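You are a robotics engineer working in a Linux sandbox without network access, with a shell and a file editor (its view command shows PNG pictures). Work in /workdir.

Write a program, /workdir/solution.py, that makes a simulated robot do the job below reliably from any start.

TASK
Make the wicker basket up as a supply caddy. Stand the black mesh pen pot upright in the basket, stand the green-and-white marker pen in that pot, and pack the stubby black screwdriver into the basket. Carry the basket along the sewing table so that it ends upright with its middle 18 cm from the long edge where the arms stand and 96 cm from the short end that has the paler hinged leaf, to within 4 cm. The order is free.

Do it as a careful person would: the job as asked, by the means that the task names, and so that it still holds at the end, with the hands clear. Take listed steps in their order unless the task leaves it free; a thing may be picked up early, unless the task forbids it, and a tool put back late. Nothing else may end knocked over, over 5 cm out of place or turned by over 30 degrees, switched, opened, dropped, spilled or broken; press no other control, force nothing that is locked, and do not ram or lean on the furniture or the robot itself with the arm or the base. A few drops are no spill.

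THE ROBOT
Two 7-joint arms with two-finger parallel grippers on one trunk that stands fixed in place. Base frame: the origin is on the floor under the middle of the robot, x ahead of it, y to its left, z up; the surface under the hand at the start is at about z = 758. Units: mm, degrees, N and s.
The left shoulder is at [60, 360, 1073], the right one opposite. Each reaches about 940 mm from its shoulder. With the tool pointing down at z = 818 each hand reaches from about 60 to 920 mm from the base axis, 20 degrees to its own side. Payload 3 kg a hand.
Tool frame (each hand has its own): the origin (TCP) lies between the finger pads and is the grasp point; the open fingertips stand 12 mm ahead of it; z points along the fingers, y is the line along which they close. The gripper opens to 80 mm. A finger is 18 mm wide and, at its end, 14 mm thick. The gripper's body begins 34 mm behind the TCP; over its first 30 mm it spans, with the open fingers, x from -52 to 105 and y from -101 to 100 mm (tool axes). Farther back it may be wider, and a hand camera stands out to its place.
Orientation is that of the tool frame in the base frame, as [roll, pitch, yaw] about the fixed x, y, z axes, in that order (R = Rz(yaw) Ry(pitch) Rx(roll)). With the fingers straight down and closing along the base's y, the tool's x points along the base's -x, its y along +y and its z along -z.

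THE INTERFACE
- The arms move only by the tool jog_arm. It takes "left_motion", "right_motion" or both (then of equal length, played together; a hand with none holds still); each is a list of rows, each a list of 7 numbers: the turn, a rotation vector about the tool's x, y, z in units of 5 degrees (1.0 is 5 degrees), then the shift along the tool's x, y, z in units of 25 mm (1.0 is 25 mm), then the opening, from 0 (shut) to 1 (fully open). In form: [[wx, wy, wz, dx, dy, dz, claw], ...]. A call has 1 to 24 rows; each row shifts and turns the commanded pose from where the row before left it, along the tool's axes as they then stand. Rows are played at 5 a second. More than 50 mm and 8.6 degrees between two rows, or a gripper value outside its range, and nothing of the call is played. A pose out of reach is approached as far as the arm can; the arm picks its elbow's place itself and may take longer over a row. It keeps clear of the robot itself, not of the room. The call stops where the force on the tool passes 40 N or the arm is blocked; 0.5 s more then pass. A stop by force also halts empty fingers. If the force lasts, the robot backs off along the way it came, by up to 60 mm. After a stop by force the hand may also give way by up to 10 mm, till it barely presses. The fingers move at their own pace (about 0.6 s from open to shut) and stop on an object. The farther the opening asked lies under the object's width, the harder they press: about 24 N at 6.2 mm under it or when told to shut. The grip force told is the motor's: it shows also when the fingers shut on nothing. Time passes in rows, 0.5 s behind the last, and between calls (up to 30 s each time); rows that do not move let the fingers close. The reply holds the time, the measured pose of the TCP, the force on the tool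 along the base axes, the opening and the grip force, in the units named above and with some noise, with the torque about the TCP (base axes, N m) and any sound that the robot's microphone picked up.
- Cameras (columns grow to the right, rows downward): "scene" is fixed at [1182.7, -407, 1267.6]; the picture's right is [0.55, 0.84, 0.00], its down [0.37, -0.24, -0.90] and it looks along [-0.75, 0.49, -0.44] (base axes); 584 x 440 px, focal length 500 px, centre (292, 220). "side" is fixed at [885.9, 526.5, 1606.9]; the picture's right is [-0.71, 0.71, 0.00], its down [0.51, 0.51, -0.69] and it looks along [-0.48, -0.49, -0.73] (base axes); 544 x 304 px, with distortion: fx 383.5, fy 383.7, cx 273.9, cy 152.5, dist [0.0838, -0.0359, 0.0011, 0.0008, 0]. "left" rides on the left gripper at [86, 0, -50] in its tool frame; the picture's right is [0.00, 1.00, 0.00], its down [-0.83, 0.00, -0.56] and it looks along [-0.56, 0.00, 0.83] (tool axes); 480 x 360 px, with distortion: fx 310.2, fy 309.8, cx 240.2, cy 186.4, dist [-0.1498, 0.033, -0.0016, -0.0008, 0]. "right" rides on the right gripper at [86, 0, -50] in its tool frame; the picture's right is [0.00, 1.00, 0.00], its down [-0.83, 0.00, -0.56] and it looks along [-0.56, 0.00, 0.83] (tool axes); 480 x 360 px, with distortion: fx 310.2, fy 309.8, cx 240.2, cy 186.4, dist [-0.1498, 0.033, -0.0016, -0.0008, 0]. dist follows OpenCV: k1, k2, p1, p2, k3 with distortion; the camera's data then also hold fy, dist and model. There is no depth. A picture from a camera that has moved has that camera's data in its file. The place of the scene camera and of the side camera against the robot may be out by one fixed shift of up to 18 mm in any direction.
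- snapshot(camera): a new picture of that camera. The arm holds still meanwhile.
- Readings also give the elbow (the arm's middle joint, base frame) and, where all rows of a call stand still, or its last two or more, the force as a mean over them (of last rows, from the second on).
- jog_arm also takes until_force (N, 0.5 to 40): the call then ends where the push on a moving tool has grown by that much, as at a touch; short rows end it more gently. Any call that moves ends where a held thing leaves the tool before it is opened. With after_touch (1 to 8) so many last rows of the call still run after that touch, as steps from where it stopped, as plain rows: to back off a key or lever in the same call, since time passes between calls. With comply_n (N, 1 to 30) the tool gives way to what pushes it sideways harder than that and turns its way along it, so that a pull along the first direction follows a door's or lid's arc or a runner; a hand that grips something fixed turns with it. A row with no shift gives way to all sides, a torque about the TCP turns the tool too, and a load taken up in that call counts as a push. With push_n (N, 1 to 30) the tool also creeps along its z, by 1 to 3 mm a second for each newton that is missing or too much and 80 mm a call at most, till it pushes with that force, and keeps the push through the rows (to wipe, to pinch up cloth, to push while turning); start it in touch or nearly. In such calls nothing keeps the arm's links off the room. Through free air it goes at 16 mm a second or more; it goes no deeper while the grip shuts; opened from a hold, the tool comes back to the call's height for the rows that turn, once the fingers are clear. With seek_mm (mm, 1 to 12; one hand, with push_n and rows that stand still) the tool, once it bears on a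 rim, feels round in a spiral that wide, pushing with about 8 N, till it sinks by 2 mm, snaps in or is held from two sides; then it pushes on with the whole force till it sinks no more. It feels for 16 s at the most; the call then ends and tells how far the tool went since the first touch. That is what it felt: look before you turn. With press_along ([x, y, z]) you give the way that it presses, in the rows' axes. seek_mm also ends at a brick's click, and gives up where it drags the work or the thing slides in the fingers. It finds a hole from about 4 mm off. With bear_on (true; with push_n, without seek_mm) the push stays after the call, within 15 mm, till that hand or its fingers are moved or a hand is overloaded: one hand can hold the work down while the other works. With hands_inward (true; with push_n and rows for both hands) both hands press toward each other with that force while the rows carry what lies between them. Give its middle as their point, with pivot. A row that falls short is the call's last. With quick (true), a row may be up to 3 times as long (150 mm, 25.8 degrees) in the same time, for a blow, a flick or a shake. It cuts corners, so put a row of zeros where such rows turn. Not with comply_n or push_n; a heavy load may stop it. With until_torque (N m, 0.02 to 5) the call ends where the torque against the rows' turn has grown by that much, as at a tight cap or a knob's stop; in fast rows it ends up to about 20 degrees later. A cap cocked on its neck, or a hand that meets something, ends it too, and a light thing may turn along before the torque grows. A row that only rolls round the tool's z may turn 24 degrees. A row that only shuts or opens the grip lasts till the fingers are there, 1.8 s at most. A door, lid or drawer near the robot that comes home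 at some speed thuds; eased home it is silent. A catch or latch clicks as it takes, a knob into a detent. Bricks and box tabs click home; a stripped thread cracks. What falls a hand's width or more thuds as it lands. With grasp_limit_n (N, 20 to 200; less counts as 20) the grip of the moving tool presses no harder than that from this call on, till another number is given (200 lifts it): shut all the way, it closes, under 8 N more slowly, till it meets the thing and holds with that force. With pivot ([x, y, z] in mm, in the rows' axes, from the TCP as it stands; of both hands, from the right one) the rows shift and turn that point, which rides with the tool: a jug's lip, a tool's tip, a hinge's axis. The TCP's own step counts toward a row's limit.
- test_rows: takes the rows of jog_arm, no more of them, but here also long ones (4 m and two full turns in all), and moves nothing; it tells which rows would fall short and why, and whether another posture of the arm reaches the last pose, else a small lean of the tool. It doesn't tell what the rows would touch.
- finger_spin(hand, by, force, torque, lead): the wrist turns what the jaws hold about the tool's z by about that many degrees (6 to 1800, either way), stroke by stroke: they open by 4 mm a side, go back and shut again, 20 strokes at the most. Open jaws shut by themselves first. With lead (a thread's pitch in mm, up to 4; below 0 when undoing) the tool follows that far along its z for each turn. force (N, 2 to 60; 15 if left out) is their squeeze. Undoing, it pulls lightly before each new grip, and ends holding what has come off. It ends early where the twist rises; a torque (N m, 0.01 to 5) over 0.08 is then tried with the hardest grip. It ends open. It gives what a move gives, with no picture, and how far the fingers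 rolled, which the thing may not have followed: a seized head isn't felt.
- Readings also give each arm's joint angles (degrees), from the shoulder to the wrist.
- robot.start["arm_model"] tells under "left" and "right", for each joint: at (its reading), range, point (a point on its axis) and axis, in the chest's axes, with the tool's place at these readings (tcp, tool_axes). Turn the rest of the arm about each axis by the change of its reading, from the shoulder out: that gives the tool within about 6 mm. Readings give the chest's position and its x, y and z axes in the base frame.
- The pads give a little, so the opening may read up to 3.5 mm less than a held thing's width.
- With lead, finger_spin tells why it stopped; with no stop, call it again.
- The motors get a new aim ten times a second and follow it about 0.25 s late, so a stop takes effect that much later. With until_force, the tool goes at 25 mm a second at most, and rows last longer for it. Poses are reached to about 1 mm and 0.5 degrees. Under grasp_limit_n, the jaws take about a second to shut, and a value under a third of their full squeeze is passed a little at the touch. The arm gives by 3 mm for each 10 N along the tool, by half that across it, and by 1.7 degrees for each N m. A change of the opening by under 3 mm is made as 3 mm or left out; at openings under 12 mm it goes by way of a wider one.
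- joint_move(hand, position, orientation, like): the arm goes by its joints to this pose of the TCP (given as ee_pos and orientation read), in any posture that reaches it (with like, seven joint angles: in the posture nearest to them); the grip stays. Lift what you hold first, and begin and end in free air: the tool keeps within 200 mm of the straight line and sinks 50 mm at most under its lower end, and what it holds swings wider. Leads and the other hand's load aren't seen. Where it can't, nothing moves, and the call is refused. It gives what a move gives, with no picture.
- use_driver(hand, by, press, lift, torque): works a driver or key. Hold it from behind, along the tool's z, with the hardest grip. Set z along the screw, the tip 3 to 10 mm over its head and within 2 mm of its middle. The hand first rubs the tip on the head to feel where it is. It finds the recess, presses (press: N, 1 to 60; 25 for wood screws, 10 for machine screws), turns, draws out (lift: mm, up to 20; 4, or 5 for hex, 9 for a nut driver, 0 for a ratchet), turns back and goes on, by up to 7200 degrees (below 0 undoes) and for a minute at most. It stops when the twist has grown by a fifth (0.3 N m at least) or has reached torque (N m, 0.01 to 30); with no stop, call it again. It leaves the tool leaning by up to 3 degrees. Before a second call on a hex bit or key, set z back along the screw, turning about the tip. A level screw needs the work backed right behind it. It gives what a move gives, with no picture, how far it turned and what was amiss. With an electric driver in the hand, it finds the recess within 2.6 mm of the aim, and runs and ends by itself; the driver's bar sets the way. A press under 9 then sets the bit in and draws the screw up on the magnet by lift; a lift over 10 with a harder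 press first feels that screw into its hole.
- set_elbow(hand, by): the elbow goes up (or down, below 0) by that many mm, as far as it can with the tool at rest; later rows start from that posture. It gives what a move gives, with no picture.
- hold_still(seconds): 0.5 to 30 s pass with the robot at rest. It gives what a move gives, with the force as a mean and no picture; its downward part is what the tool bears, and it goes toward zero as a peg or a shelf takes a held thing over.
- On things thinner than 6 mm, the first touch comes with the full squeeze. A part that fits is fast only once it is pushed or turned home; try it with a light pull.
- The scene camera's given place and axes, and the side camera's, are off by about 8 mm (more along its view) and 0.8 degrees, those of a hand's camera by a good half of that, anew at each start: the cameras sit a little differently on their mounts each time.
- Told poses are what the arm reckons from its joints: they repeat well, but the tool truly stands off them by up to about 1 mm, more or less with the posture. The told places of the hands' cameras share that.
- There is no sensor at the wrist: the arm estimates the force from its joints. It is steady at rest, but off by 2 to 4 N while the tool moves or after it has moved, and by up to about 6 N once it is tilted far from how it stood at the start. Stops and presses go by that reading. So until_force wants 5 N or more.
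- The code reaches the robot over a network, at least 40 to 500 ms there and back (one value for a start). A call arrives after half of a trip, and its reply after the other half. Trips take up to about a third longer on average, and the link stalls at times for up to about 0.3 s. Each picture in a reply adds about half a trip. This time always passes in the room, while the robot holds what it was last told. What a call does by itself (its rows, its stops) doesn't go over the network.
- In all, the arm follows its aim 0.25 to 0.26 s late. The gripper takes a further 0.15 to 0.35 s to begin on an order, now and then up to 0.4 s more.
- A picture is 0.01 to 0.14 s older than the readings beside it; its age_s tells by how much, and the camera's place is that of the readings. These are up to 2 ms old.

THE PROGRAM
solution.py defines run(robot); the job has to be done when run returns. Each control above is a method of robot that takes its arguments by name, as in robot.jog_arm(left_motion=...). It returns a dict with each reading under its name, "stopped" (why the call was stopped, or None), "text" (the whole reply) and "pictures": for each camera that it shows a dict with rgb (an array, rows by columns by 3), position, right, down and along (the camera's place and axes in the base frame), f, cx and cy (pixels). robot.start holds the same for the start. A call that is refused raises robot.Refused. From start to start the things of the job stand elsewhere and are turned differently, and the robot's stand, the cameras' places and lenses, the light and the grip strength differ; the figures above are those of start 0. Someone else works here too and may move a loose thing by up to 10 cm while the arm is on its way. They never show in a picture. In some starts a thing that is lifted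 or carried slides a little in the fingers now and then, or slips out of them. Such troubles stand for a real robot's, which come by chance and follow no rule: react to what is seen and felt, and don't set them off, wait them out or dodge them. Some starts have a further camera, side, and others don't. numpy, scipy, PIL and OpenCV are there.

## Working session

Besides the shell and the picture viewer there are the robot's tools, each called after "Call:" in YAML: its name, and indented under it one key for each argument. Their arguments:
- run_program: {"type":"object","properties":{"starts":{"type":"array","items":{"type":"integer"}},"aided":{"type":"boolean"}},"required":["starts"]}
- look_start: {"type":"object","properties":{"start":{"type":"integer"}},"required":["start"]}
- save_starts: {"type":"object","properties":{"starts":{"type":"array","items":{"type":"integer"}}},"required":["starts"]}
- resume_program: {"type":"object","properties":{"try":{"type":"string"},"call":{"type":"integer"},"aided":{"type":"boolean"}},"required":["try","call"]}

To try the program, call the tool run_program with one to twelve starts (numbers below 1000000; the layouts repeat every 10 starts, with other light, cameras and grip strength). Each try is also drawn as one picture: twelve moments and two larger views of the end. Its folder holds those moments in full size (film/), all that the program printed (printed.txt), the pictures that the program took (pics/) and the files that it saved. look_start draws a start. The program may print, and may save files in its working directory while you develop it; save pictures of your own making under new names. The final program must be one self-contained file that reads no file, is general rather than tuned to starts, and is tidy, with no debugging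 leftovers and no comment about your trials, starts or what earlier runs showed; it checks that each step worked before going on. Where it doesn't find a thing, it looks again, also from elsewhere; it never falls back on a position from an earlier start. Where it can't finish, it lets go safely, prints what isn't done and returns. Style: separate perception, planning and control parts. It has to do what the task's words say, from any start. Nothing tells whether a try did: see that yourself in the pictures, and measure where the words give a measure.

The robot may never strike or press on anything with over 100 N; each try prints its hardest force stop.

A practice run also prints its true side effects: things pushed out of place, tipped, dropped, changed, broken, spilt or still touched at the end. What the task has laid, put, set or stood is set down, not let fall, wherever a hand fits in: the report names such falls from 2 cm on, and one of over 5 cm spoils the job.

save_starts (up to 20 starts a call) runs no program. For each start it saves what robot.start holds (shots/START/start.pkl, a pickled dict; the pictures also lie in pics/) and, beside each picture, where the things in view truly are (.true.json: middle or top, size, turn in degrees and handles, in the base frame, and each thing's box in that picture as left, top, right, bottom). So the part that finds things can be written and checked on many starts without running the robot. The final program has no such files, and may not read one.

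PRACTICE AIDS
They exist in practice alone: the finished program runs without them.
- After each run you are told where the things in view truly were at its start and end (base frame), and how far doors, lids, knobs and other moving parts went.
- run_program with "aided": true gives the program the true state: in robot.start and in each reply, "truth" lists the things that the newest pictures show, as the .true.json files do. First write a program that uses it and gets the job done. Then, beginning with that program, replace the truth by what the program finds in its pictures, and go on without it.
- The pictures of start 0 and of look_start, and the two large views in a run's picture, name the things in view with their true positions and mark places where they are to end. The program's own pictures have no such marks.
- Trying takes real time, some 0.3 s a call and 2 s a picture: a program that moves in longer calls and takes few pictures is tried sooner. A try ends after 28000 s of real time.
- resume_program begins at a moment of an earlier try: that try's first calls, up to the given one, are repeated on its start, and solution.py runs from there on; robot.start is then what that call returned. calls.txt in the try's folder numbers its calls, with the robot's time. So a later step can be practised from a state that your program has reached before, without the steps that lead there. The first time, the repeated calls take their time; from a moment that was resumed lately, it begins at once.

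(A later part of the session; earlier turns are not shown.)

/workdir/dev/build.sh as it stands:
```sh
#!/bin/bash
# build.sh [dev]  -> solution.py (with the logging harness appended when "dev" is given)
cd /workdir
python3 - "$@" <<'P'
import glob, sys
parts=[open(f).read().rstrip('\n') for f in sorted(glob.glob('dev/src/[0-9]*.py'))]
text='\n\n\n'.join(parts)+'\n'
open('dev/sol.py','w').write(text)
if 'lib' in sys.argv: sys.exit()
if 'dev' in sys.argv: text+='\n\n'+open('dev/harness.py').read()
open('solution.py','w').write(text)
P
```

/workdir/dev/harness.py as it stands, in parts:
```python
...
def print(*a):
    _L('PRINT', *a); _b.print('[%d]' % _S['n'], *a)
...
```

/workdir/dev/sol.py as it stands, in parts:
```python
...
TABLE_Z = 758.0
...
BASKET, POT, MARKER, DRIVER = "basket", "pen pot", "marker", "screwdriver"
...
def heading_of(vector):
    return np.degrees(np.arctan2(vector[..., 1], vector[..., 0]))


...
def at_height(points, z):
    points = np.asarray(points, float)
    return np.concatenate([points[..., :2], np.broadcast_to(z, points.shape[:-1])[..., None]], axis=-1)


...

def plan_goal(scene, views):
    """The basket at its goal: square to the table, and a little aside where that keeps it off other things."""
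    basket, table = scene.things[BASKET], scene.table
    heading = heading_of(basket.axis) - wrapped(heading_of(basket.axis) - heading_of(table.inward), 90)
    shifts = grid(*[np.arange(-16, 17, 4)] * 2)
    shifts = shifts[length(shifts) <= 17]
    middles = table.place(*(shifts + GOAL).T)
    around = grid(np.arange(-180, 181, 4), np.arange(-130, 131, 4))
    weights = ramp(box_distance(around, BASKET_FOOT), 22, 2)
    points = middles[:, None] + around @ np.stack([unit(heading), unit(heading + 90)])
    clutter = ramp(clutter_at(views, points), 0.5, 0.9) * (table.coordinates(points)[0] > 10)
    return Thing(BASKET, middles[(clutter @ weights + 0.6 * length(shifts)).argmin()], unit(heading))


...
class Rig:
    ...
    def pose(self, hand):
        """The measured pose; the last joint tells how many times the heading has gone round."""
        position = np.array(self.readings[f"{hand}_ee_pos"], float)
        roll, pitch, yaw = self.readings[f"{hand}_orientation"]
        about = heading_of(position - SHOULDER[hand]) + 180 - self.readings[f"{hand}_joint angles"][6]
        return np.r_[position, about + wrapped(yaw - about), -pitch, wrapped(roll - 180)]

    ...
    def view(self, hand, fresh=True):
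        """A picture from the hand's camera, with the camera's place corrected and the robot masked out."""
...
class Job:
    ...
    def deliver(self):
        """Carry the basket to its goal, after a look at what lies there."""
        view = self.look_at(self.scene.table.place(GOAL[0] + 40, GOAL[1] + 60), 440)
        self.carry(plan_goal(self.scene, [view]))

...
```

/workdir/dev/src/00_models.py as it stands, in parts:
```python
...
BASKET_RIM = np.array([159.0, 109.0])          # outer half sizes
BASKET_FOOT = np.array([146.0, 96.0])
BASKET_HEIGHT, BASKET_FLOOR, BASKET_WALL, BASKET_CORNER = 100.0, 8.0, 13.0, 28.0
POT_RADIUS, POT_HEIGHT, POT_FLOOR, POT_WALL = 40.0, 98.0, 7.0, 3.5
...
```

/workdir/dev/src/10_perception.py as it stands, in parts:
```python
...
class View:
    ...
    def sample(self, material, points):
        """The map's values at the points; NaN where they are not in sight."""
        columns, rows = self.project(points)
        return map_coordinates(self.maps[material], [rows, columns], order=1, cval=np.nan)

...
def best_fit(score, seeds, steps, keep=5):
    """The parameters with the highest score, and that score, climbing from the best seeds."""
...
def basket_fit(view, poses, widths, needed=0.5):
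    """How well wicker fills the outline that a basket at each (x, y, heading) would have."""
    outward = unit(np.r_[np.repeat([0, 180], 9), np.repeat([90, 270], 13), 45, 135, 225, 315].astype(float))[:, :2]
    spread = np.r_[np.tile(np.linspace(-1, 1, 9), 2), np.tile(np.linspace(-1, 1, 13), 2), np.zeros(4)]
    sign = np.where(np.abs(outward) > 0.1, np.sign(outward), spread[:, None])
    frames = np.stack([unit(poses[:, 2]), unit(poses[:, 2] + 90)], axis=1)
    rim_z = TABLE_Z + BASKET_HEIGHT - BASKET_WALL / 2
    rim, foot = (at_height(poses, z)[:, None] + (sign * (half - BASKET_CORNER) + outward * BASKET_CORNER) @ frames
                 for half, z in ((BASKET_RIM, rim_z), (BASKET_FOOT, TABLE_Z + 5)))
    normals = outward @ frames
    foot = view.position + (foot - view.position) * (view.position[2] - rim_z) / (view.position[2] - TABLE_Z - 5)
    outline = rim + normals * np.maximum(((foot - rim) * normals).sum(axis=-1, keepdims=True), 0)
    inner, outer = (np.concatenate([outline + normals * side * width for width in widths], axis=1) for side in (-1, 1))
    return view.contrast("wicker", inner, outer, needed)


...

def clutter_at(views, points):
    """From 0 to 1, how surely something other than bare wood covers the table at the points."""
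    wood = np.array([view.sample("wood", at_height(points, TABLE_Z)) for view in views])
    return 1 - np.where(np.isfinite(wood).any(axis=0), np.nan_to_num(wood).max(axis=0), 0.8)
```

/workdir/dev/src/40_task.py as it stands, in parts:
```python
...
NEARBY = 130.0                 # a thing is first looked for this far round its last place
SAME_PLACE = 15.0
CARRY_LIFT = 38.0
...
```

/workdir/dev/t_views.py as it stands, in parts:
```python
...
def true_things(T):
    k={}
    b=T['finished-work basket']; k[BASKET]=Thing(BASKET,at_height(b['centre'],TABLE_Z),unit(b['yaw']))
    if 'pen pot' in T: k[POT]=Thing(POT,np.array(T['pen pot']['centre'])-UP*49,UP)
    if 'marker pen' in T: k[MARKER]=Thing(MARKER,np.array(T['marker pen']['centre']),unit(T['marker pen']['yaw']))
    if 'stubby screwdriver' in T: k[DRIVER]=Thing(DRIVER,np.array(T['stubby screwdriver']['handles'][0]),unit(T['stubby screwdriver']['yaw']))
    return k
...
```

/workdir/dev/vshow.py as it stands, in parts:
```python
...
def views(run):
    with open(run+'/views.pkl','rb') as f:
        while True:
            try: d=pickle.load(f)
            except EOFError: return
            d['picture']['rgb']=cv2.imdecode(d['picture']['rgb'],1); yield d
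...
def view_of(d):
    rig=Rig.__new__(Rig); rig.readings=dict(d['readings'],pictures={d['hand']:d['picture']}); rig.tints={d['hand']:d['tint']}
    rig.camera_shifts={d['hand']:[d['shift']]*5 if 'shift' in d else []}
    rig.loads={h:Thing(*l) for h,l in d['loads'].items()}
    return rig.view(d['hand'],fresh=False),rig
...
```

```bash
cd /workdir; cat > dev/dg.sh <<'E'
#!/bin/bash
# digest of a run's log
for r in "$@"; do echo "=== $r"; awk '$1>3 || /find_table/' /workdir/runs/$r/log.txt | grep -v '   true' | grep -v find_camera_shift | awk '!/ jog / || /STOP/' | sed 's/; the commanded pose.*//; s/the force on the tool changed by as much as was asked/touch/; s/stopped in //; s/find_thing //; s/np.float64//g; s/array//g; s/  */ /g' | cut -c1-${W:-190}; done
E
chmod +x dev/dg.sh; dev/dg.sh 008_start1 008_start8
```

```text
=== 008_start1
 3 4.8 find_table (([475. , 695.5, 758. ]), (0.09999999999999998), 'goal', ([ 656.7, -264.2, 758. ]), [660.0, -160.0, 758.0]) 0.2s
 6 17.3 v5 basket score 0.88 at [634.4 8. 758. ] hd 99 el 0 ERR [-4.6 0. ] -0 (tilt 0) 0.2s
 6 17.3 >> pick_up screwdriver
 6 17.3 >> watch left
 13 30.4 v6 screwdriver score 0.98 at [ 826.2 -278.4 774. ] hd -67 el 0 ERR [3.2 3.6 0. ] -1 (tilt 0) 0.3s
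 15 35.3 v7 screwdriver score 0.96 at [ 825.7 -278.9 774. ] hd -66 el 0 ERR [2.7 3.1 0. ] -0 (tilt 0) 0.3s
 19 43.9 >> put_in right 
 19 43.9 >> watch left
 20 43.9 v8 basket score 0.67 at [634.4 10.5 758. ] hd 98 el 0 ERR [-4.6 2.5] -1 (tilt 0) 0.2s
 23 48.5 v9 basket score 0.67 at [633.4 12.8 758. ] hd 98 el 0 ERR [-5.6 4.8] -1 (tilt 0) 0.1s
 25 50.8 v10 basket score 0.66 at [633.4 11.8 758. ] hd 98 el 0 ERR [-5.6 3.8] -1 (tilt 0) 0.1s
 25 50.8 >> set_down [632.8 -19.1 783.6 368.9 20. 0. ]
 27 58.1 jog right 14 uf [633.2, -19.8, 783.6] [-179.6, -20.2, 8.9] F [-1.1, 0.3, 2.3] o 35.6 q7 -114.4 STOP row 12 (right hand): touch
 30 62.8 >> review
 30 62.8 >> locate basket
 30 62.8 >> look_at [634.4 8. 758. ] 
 33 65.4 v11 basket score 0.83 at [640.7 10.5 758. ] hd 99 el 0 ERR [1.7 2.5] -0 (tilt 0) 0.1s
 33 65.4 v11 screwdriver score 0.83 at [634.3 -17.4 782. ] hd 8 el 0 ERR [2.3 3.6 0. ] 1 (tilt 0) 0.1s
 33 65.4 >> pick_up pen pot
 33 65.4 >> watch right
 39 74.9 v12 pen pot score 0.66 at [546.4 475.1 807. ] hd 0 el 90 ERR [ 0.4 -0.9 0. ] 0 (tilt 0) 0.1s
 41 78.3 v13 pen pot score 0.45 at [547.4 473.6 807. ] hd 0 el 90 ERR [ 1.4 -2.4 0. ] 0 (tilt 0) 0.1s
 45 85.7 >> put_in left 
 45 85.7 >> watch right
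 46 85.7 v14 basket score 0.63 at [643.9 5.8 758. ] hd 98 el 0 ERR [ 4.9 -2.2] -0 (tilt 0) 0.2s
 49 91.0 v15 basket score 0.61 at [644.2 5.8 758. ] hd 99 el 0 ERR [ 5.2 -2.2] -0 (tilt 0) 0.1s
 51 93.0 v16 basket score 0.62 at [644.2 6.5 758. ] hd 99 el 0 ERR [ 5.2 -1.5] -0 (tilt 0) 0.2s
 51 93.0 >> set_down [633.8 95.7 846.2 180. 0.3 0. ]
 53 100.1 jog left 14 uf [634.3, 95.3, 846.0] [-179.6, -0.2, 180.0] F [-1.0, 1.8, 0.2] o 5.0 q7 27.1 STOP row 12 (left hand): touch
 56 104.8 >> review
 56 104.8 >> locate basket
 56 104.8 >> look_at [640.7 10.5 758. ] 
 59 108.1 v17 basket score 0.86 at [639.7 2.8 758. ] hd 98 el 0 ERR [ 0.7 -5.2] -1 (tilt 0) 0.2s
 59 108.1 v17 pen pot score 0.58 at [632.8 55.8 815. ] hd 0 el 90 ERR [-0.2 -3.2 0. ] 0 (tilt 0) 0.1s
 59 108.1 >> pick_up marker
 59 108.1 >> watch left
 65 117.2 v18 marker score 1.00 at [ 593. -486.9 767. ] hd -104 el 0 ERR [4. 0.1 0. ] 1 (tilt 0) 0.1s
 67 121.4 v19 marker score 1.00 at [ 592.2 -486.8 767. ] hd -104 el 0 ERR [3.2 0.2 0. ] 1 (tilt 0) 0.1s
 72 129.3 find_held_marker v20 slope 30 (37) o [37.1 0. 32.1] ([32.7 -0.6 34.5]) marker score 0.96 at [ 591.2 -488.4 896.9] hd -105 el 7 ERR [ 2.2 -1.4 3.9] 1 (tilt 0) 1.1s
 72 129.3 >> put_in right 
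 72 129.3 >> watch left
 73 129.3 v21 basket score 0.64 at [634.7 7. 758. ] hd 98 el 0 ERR [-4.3 -1. ] -1 (tilt 0) 0.1s
 73 129.3 v21 pen pot score 0.50 at [629.8 62.3 815. ] hd 0 el 90 ERR [-3.2 3.3 0. ] 0 (tilt 0) 0.1s
 77 137.9 v22 basket score 0.67 at [633.7 9.5 758. ] hd 98 el 0 ERR [-5.3 1.5] -1 (tilt 0) 0.2s
 77 137.9 v22 pen pot score 0.52 at [630.3 62.3 815. ] hd 0 el 90 ERR [-2.7 3.3 0. ] 0 (tilt 0) 0.1s
 79 140.1 v23 basket score 0.68 at [634.2 11.5 758. ] hd 99 el 0 ERR [-4.8 3.5] -0 (tilt 0) 0.1s
 79 140.1 v23 pen pot score 0.53 at [630.3 61.3 815. ] hd 0 el 90 ERR [-2.7 2.3 0. ] 0 (tilt 0) 0.1s
 79 140.1 >> set_down [633. 56.6 888.9 255. -51.8 0. ]
 81 147.3 jog right 14 uf [632.9, 56.3, 886.7] [180.0, 51.7, -105.2] F [-3.0, 4.6, 1.3] o 15.8 q7 -100.4 STOP row 12 (right hand): touch
 84 152.2 >> review
 84 152.2 >> locate basket
 84 152.2 >> look_at [639.7 2.8 758. ] 
 84 152.2 >> rest left
 88 159.3 v24 basket score 0.82 at [641.4 7.3 758. ] hd 99 el 0 ERR [ 2.4 -0.7] 0 (tilt 0) 0.1s
 88 159.3 v24 pen pot score 0.57 at [634.3 60.2 815. ] hd 0 el 90 ERR [1.3 1.2 0. ] 0 (tilt 0) 0.1s
 88 159.3 v24 marker score 0.94 at [635.9 65.4 842.3] hd 110 el 85 ERR [2.9 2.4 4.3] -78 (tilt 90) 0.3s
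 88 159.3 >> look_at [ 696.8 -324.1 758. ] 
 91 163.2 plan_goal (([ 652.7, -280.2, 758. ]), (90.1), ([176., 976.])) 0.1s
 91 163.2 >> carry [ 652.7 -280.2 758. ]
 98 172.8 rim_in_place True 0.1s
101 177.6 rim_in_place True 0.1s
107 196.5 jog left 19 uf [605.0, -126.8, 840.9] [-171.6, 0.3, 179.5] F [-1.9, -1.5, -0.7] o 7.9 q7 45.0 STOP row 18 (left hand): touch
107 196.5 jog right 19 uf [704.9, -433.4, 841.0] [171.7, 0.2, 179.6] F [-0.6, 4.5, -0.3] o 7.9 q7 -15.3 STOP row 18 (left hand): touch
110 201.6 >> review
110 201.6 >> locate basket
110 201.6 >> look_at [ 652.7 -280.2 758. ] 
113 204.7 v30 basket score 0.89 at [ 650.7 -278.4 758. ] hd 90 el 0 ERR [-3.3 0.6] 0 (tilt 0) 0.2s
113 204.7 v30 pen pot score 0.58 at [ 652.9 -225.1 815. ] hd 0 el 90 ERR [-3.1 0.9 0. ] 0 (tilt 0) 0.1s
113 204.7 v30 screwdriver score 0.81 at [ 639.1 -311.1 782. ] hd 1 el 0 ERR [-3.9 0.9 0. ] 3 (tilt 22) 0.2s
113 204.7 v30 marker score 0.97 at [ 653.9 -212.5 840.4] hd -99 el -76 ERR [-5.1 -7.5 3.4] -1 (tilt 76) 0.3s
113 204.7 PRINT Done: the caddy is made up and stands at its place.
113 204.7 >> rest left
114 210.8 >> rest right
=== 008_start8
 3 4.5 find_table (([483.5, 695. , 758. ]), (-0.11249999999999999), 'goal', ([ 661.6, -265.4, 758. ]), [660.0, -160.0, 758.0]) 0.2s
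 6 17.6 v5 basket score 0.88 at [660.6 -1.1 758. ] hd 90 el 0 ERR [ 0.6 -1.1] -0 (tilt 0) 0.1s
 6 17.6 >> pick_up screwdriver
 6 17.6 >> watch left
 13 31.8 v6 screwdriver score 0.91 at [ 783. -302.6 774. ] hd 139 el 0 ERR [-2. 0.4 0. ] -1 (tilt 0) 0.3s
 15 36.3 v7 screwdriver score 0.77 at [ 781. -298.6 774. ] hd 142 el 0 ERR [-4. 4.4 0. ] 2 (tilt 0) 0.2s
 19 44.5 >> put_in right 
 19 44.5 >> watch left
 20 44.5 v8 basket score 0.70 at [655.3 -19.9 758. ] hd 90 el 0 ERR [ -4.7 -19.9] -0 (tilt 0) 0.1s
 23 50.4 v9 basket score 0.73 at [655.6 -6.1 758. ] hd 89 el 0 ERR [-4.4 -6.1] -1 (tilt 0) 0.1s
 25 52.7 v10 basket score 0.73 at [656.1 -5.6 758. ] hd 89 el 0 ERR [-3.9 -5.6] -1 (tilt 0) 0.1s
 27 54.2 v11 basket score 0.72 at [655.8 -14.1 758. ] hd 90 el 0 ERR [ -4.2 -14.1] 0 (tilt 0) 0.2s
 31 61.3 v12 basket score 0.80 at [656.3 -5.1 758. ] hd 90 el 0 ERR [-3.7 -5.1] -0 (tilt 0) 0.2s
 33 63.3 v13 basket score 0.79 at [656.1 -3.4 758. ] hd 90 el 0 ERR [-3.9 -3.4] 0 (tilt 0) 0.1s
 33 63.3 >> set_down [653.1 -31.5 783.5 359.2 20.2 0. ]
 35 70.2 jog right 14 uf [653.9, -31.9, 783.6] [-180.0, -20.3, -0.8] F [-0.2, -0.1, -0.7] o 34.9 q7 -108.9 STOP row 11 (right hand): touch
 38 75.2 >> review
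 38 75.2 >> locate basket
 38 75.2 >> look_at [656.1 -5.6 758. ] 
 41 77.9 v14 basket score 0.89 at [660.1 -1.4 758. ] hd 90 el 0 ERR [ 0.1 -1.4] -0 (tilt 0) 0.2s
 41 77.9 v14 screwdriver score 0.88 at [660.6 -31.9 782. ] hd 177 el 0 ERR [-1.4 0.1 0. ] -1 (tilt 0) 0.1s
 41 77.9 >> pick_up pen pot
 41 77.9 >> watch right
 47 87.4 v15 pen pot score 0.61 at [701.3 332.6 807. ] hd 0 el 90 ERR [ 0.3 -0.4 0. ] 0 (tilt 0) 0.1s
 49 90.8 v16 pen pot score 0.45 at [699.8 332.6 807. ] hd 0 el 90 ERR [-1.2 -0.4 0. ] 0 (tilt 0) 0.1s
 53 98.1 >> put_in left 
 53 98.1 >> watch right
 54 98.1 v17 basket score 0.61 at [664.3 6.6 758. ] hd 89 el 0 ERR [4.3 6.6] -1 (tilt 0) 0.2s
 57 102.3 v18 basket score 0.58 at [664.1 2.6 758. ] hd 89 el 0 ERR [4.1 2.6] -1 (tilt 0) 0.2s
 59 104.3 v19 basket score 0.58 at [664.6 5.6 758. ] hd 89 el 0 ERR [4.6 5.6] -1 (tilt 0) 0.1s
 59 104.3 >> set_down [659.7 85. 846.2 180. -0. 0. ]
 61 110.8 jog left 14 uf [660.0, 85.4, 851.5] [-179.8, 0.3, 179.9] F [0.9, 2.5, 0.2] o 5.0 q7 25.2 STOP row 10 (left hand): touch
 64 115.7 >> review
 64 115.7 >> locate basket
 64 115.7 >> look_at [660.1 -1.4 758. ] 
 64 115.7 >> rest left
 68 123.5 v20 basket score 0.89 at [660.3 -0.6 758. ] hd 90 el 0 ERR [ 0.3 -0.6] 0 (tilt 0) 0.1s
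 68 123.5 v20 pen pot score 0.61 at [659.8 47.9 815. ] hd 0 el 90 ERR [-0.2 -0.1 0. ] 0 (tilt 0) 0.1s
 68 123.5 >> pick_up marker
 68 123.5 >> watch left
 68 123.5 >> rest right
 75 138.0 v21 marker score 1.00 at [ 590.1 -373. 767. ] hd 92 el 0 ERR [-1.9 -1. 0. ] -2 (tilt 0) 0.1s
 77 141.9 v22 marker score 1.00 at [ 588.9 -373.9 767. ] hd 94 el 0 ERR [-3.1 -1.9 0. ] 0 (tilt 0) 0.1s
 82 149.3 find_held_marker v23 slope 38 (37) o [31.9 0. 30.2] ([32.7 -0.4 35.1]) marker score 0.96 at [ 588.7 -370.6 895.4] hd 94 el 2 ERR [-1.3 2.4 3.4] -1 (tilt 0) 1.0s
 82 149.3 >> put_in right 
 82 149.3 >> watch left
 83 149.3 v24 basket score 0.71 at [656.8 -8.9 758. ] hd 89 el 0 ERR [-3.2 -8.9] -1 (tilt 0) 0.1s
 83 149.3 v24 pen pot score 0.54 at [657.8 46.4 815. ] hd 0 el 90 ERR [-2.2 -1.6 0. ] 0 (tilt 0) 0.1s
 86 156.2 v25 basket score 0.75 at [656.3 -6.6 758. ] hd 90 el 0 ERR [-3.7 -6.6] -0 (tilt 0) 0.2s
 86 156.2 v25 pen pot score 0.55 at [657.8 46.4 815. ] hd 0 el 90 ERR [-2.2 -1.6 0. ] 0 (tilt 0) 0.1s
 88 158.1 v26 basket score 0.76 at [656.6 -7.1 758. ] hd 89 el 0 ERR [-3.4 -7.1] -1 (tilt 0) 0.1s
 88 158.1 v26 pen pot score 0.55 at [657.8 46.9 815. ] hd 0 el 90 ERR [-2.2 -1.1 0. ] 0 (tilt 0) 0.1s
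 88 158.1 >> set_down [657.1 52.6 883.7 300. -43.5 0. ]
 90 165.1 jog right 14 uf [656.9, 52.8, 884.5] [-179.8, 43.5, -60.3] F [-0.2, -2.3, 1.1] o 19.4 q7 -106.2 STOP row 11 (right hand): touch
 93 169.7 >> review
 93 169.7 >> locate basket
 93 169.7 >> look_at [660.3 -0.6 758. ] 
 93 169.7 >> rest left
 97 176.2 v27 basket score 0.89 at [659.8 -0.6 758. ] hd 90 el 0 ERR [-0.2 -0.6] -0 (tilt 0) 0.2s
 97 176.2 v27 pen pot score 0.53 at [659.6 48.4 815. ] hd 0 el 90 ERR [-0.4 -0.6 0. ] 0 (tilt 0) 0.1s
 97 176.2 v27 marker score 0.91 at [654.4 58.2 838.4] hd 122 el 70 ERR [ 1.4 -6.8 2.4] 3 (tilt 71) 0.3s
 97 176.2 >> look_at [ 701.5 -325.4 758. ] 
100 180.1 plan_goal (([ 657.6, -281.3, 758. ]), (89.88749999999999), ([176., 976.])) 0.1s
100 180.1 >> carry [ 657.6 -281.3 758. ]
107 190.3 rim_in_place True 0.1s
110 195.2 rim_in_place True 0.1s
116 213.6 jog left 19 uf [680.5, -126.6, 858.3] [-172.1, -0.1, 179.8] F [2.8, 1.9, -1.3] o 8.3 q7 32.8 STOP row 10 (left hand): touch
116 213.6 jog right 19 uf [631.5, -436.0, 857.9] [172.3, -0.1, 179.8] F [0.2, -0.7, -5.3] o 8.3 q7 -18.9 STOP row 10 (left hand): touch
117 214.7 jog left 11 uf [681.0, -127.0, 858.2] [-172.2, 0.0, 179.7] F [2.6, 1.6, -0.5] o 8.3 q7 32.8 STOP row 3 (left hand): touch
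118 217.3 jog right 11 uf [631.9, -435.9, 841.0] [171.4, 0.1, 179.9] F [0.6, -1.5, -4.2] o 7.9 q7 -20.6 STOP row 10 (right hand): touch
121 222.2 >> review
121 222.2 >> locate basket
121 222.2 >> look_at [ 657.6 -281.3 758. ] 
121 222.2 >> rest left
125 230.0 v33 basket score 0.87 at [ 657.6 -283.3 758. ] hd 90 el 0 ERR [ 0.6 -0.3] -0 (tilt 0) 0.2s
125 230.0 v33 pen pot score 0.58 at [ 656.3 -233.8 815. ] hd 0 el 90 ERR [-0.7 -0.8 0. ] 0 (tilt 0) 0.1s
125 230.0 v33 screwdriver score 0.84 at [ 660.4 -314.8 782. ] hd 177 el 0 ERR [1.4 0.2 0. ] -1 (tilt 0) 0.2s
125 230.0 v33 marker score 0.91 at [ 652.2 -223.7 838.1] hd 118 el 69 ERR [ 1.2 -6.7 2.1] -0 (tilt 71) 0.4s
125 230.0 PRINT Done: the caddy is made up and stands at its place.
125 230.0 >> rest left
125 230.0 >> rest right
```

```bash
cd /workdir; python3 dev/t_views.py b wicker 008_start8:8,9,11,17,24,33
```

```text
8_start8 8 undisturbed 0.69 [ -4.5 -19.5   0. ] along 19.5 hd -0 [array([0.8, 1.2, 0.5]), array([0.8, 1.2, 0.5]), array([0.8, 1.2, 0.5]), array([0.8, 1.2, 0.5]), array([0.8, 1.2, 0.5])]
8_start8 9 undisturbed 0.73 [-4.  -5.5  0. ] along 5.5 hd -0 [array([1.3, 1.8, 0.5]), array([1.3, 1.8, 0.5]), array([1.3, 1.8, 0.5]), array([1.3, 1.8, 0.5]), array([1.3, 1.8, 0.5])]
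8_start8 11 undisturbed 0.75 [-3.8 -5.5  0. ] along 5.5 hd -0 [array([1.8, 2.3, 0.5]), array([1.8, 2.3, 0.5]), array([1.8, 2.3, 0.5]), array([1.8, 2.3, 0.5]), array([1.8, 2.3, 0.5])]
8_start8 17 undisturbed 0.61 [4.  6.5 0. ] along -6.5 hd -1 [array([-6.2,  1. ,  8.1]), array([-6.2,  1. ,  8.1]), array([-6.2,  1. ,  8.1]), array([-6.2,  1. ,  8.1]), array([-6.2,  1. ,  8.1])]
8_start8 24 undisturbed 0.71 [ -2.8 -12.    0. ] along 12.0 hd -0 [array([1.8, 2.3, 0.5]), array([1.8, 2.3, 0.5]), array([1.8, 2.3, 0.5]), array([1.8, 2.3, 0.5]), array([1.8, 2.3, 0.5])]
8_start8 33 look_at 0.87 [ 0.5 -0.2  0. ] along 0.3 hd -0 [array([-6.2,  1. ,  8.1]), array([-6.2,  1. ,  8.1]), array([-6.2,  1. ,  8.1]), array([-6.2,  1. ,  8.1]), array([-6.2,  1. ,  8.1])]
```

View /workdir/dev/m.png

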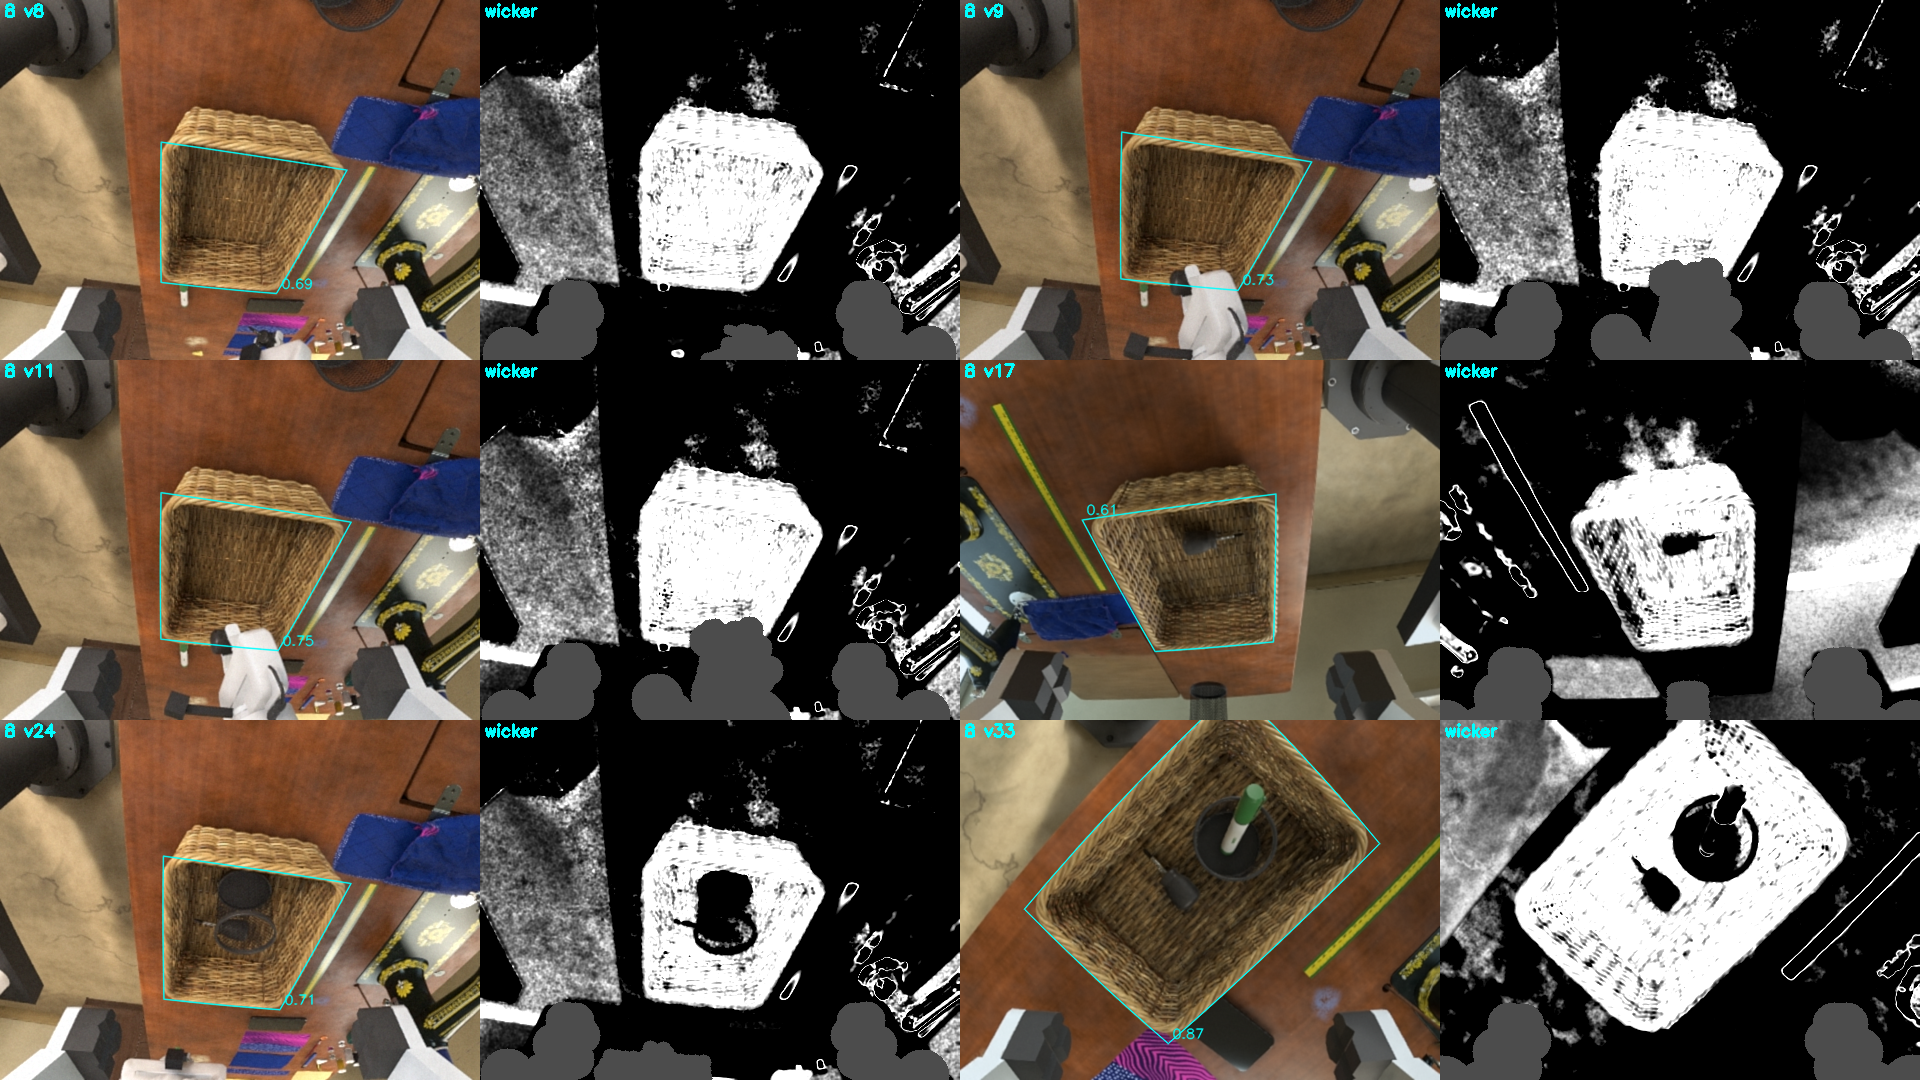

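```bash
cd /workdir; python3 - <<'E'
p='/workdir/dev/src/10_perception.py'; s=open(p).read()
s=s.replace("    outline = rim + normals * np.maximum(((foot - rim) * normals).sum(axis=-1, keepdims=True), 0)\n","    outline = np.where(((foot - rim) * normals).sum(axis=-1, keepdims=True) > 0, foot, rim)\n")
s=s.replace('''    wood = np.array([view.sample("wood", at_height(points, TABLE_Z)) for view in views])
    return 1 - np.where(np.isfinite(wood).any(axis=0), np.nan_to_num(wood).max(axis=0), 0.8)''','''    points = at_height(points, TABLE_Z)
    return np.nan_to_num(1 - view.sample("wood", points) - view.sample("wicker", points)).clip(min=0)''')
s=s.replace("def clutter_at(views, points):","def clutter_at(view, points):").replace("something other than bare wood covers","something other than the basket covers")
open(p,'w').write(s)
p='/workdir/dev/src/20_planning.py'; s=open(p).read()
s=s.replace("def plan_goal(scene, views):","def plan_goal(scene, view):").replace("clutter_at(views, points)","clutter_at(view, points)")
open(p,'w').write(s)
p='/workdir/dev/src/40_task.py'; s=open(p).read()
s=s.replace("plan_goal(self.scene, [view])","plan_goal(self.scene, view)")
open(p,'w').write(s)
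E
dev/build.sh lib; cat > dev/t_foot.py <<'E'
import sys
sys.path.insert(0,'/workdir/dev')
from t_views import *
import sol
V=[]
for run in ('runs/008_start8','runs/008_start1'):
    for d in views(run):
        if d['caller'] in ('undisturbed','look_at') or d['id']<3:
            k=true_things(d['truth'])[BASKET]; V.append((view_of(d)[0],np.r_[k.origin[:2],heading_of(k.axis)],d['caller']))
def total(who):
    return np.mean([best_fit(lambda p: sol.basket_fit(v,p,(2.5,5,9)),p[None],[2,2,0.7],keep=1)[1] for v,p,c in V if (c=='look_at')==who])
for r in (-4,-2,0,2):
    sol.BASKET_RIM=np.array([159.,109])+r; print('rim',r,total(True).round(3))
sol.BASKET_RIM=np.array([159.,109])
for c in (16,22,28,34,40):
    sol.BASKET_CORNER=c; print('corner',c,total(True).round(3),total(False).round(3))
sol.BASKET_CORNER=28
for a in (130,134,138,142,146):
    row=[]
    for b in (80,84,88,92,96):
        sol.BASKET_FOOT=np.array([a,b]); row.append(total(False).round(3))
    print(a,*row)
E
python3 dev/t_foot.py
```

```text
rim -4 0.552
rim -2 0.706
rim 0 0.793
rim 2 0.756
corner 16 0.718 0.678
corner 22 0.768 0.717
corner 28 0.793 0.734
corner 34 0.803 0.737
corner 40 0.786 0.735
130 0.64 0.644 0.651 0.66 0.672
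134 0.658 0.662 0.673 0.681 0.689
138 0.674 0.678 0.687 0.697 0.704
142 0.676 0.687 0.696 0.704 0.711
146 0.699 0.703 0.71 0.725 0.734
```

```bash
cd /workdir; sed -i 's/for a in (130,134,138,142,146)/for a in (146,149,152,155)/; s/for b in (80,84,88,92,96)/for b in (96,99,102,105)/; s/for r in (-4,-2,0,2)/for r in (0,0.5,1)/; s/sol.BASKET_CORNER=28/sol.BASKET_CORNER=32/; s/for c in (16,22,28,34,40)/for c in (32,)/' dev/t_foot.py; python3 dev/t_foot.py; sed -i 's/,rig.camera_shifts\[d\[.hand.\]\])/)/' dev/t_views.py
```

```text
rim 0 0.793
rim 0.5 0.797
rim 1 0.791
corner 32 0.8 0.738
146 0.738 0.736 0.727 0.717
149 0.744 0.741 0.73 0.717
152 0.741 0.737 0.727 0.714
155 0.736 0.731 0.721 0.708
```

```bash
cd /workdir; sed -i 's/BASKET_FOOT = np.array(\[146.0, 96.0\])/BASKET_FOOT = np.array([149.0, 97.0])/; s/= 100.0, 8.0, 13.0, 28.0/= 100.0, 8.0, 13.0, 32.0/' dev/src/00_models.py; sed -i 's/SAME_PLACE = 15.0/SAME_PLACE = 20.0/' dev/src/40_task.py; dev/build.sh dev; python3 dev/t_views.py b - 008_start8:8,9,11,17,24,33 008_start1:8,9,14,21
```

```text
8_start8 8 undisturbed 0.74 [-4.2 -8.5  0. ] along 8.5 hd -0
8_start8 9 undisturbed 0.82 [-4.5 -5.8  0. ] along 5.8 hd 0
8_start8 11 undisturbed 0.82 [-3.8 -5.2  0. ] along 5.2 hd -0
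8_start8 17 undisturbed 0.64 [4.5 5.  0. ] along -5.0 hd -1
8_start8 24 undisturbed 0.76 [-3.  -6.8  0. ] along 6.8 hd -1
8_start8 33 look_at 0.88 [ 0.8 -0.2  0. ] along 0.3 hd -0
8_start1 8 undisturbed 0.72 [-4.8  1.8  0. ] along -2.5 hd -0
8_start1 9 undisturbed 0.73 [-4.8  2.8  0. ] along -3.5 hd -1
8_start1 14 undisturbed 0.67 [ 5.5 -0.8  0. ] along 1.6 hd -0
8_start1 21 undisturbed 0.70 [-4.5  0.   0. ] along -0.7 hd -1
```

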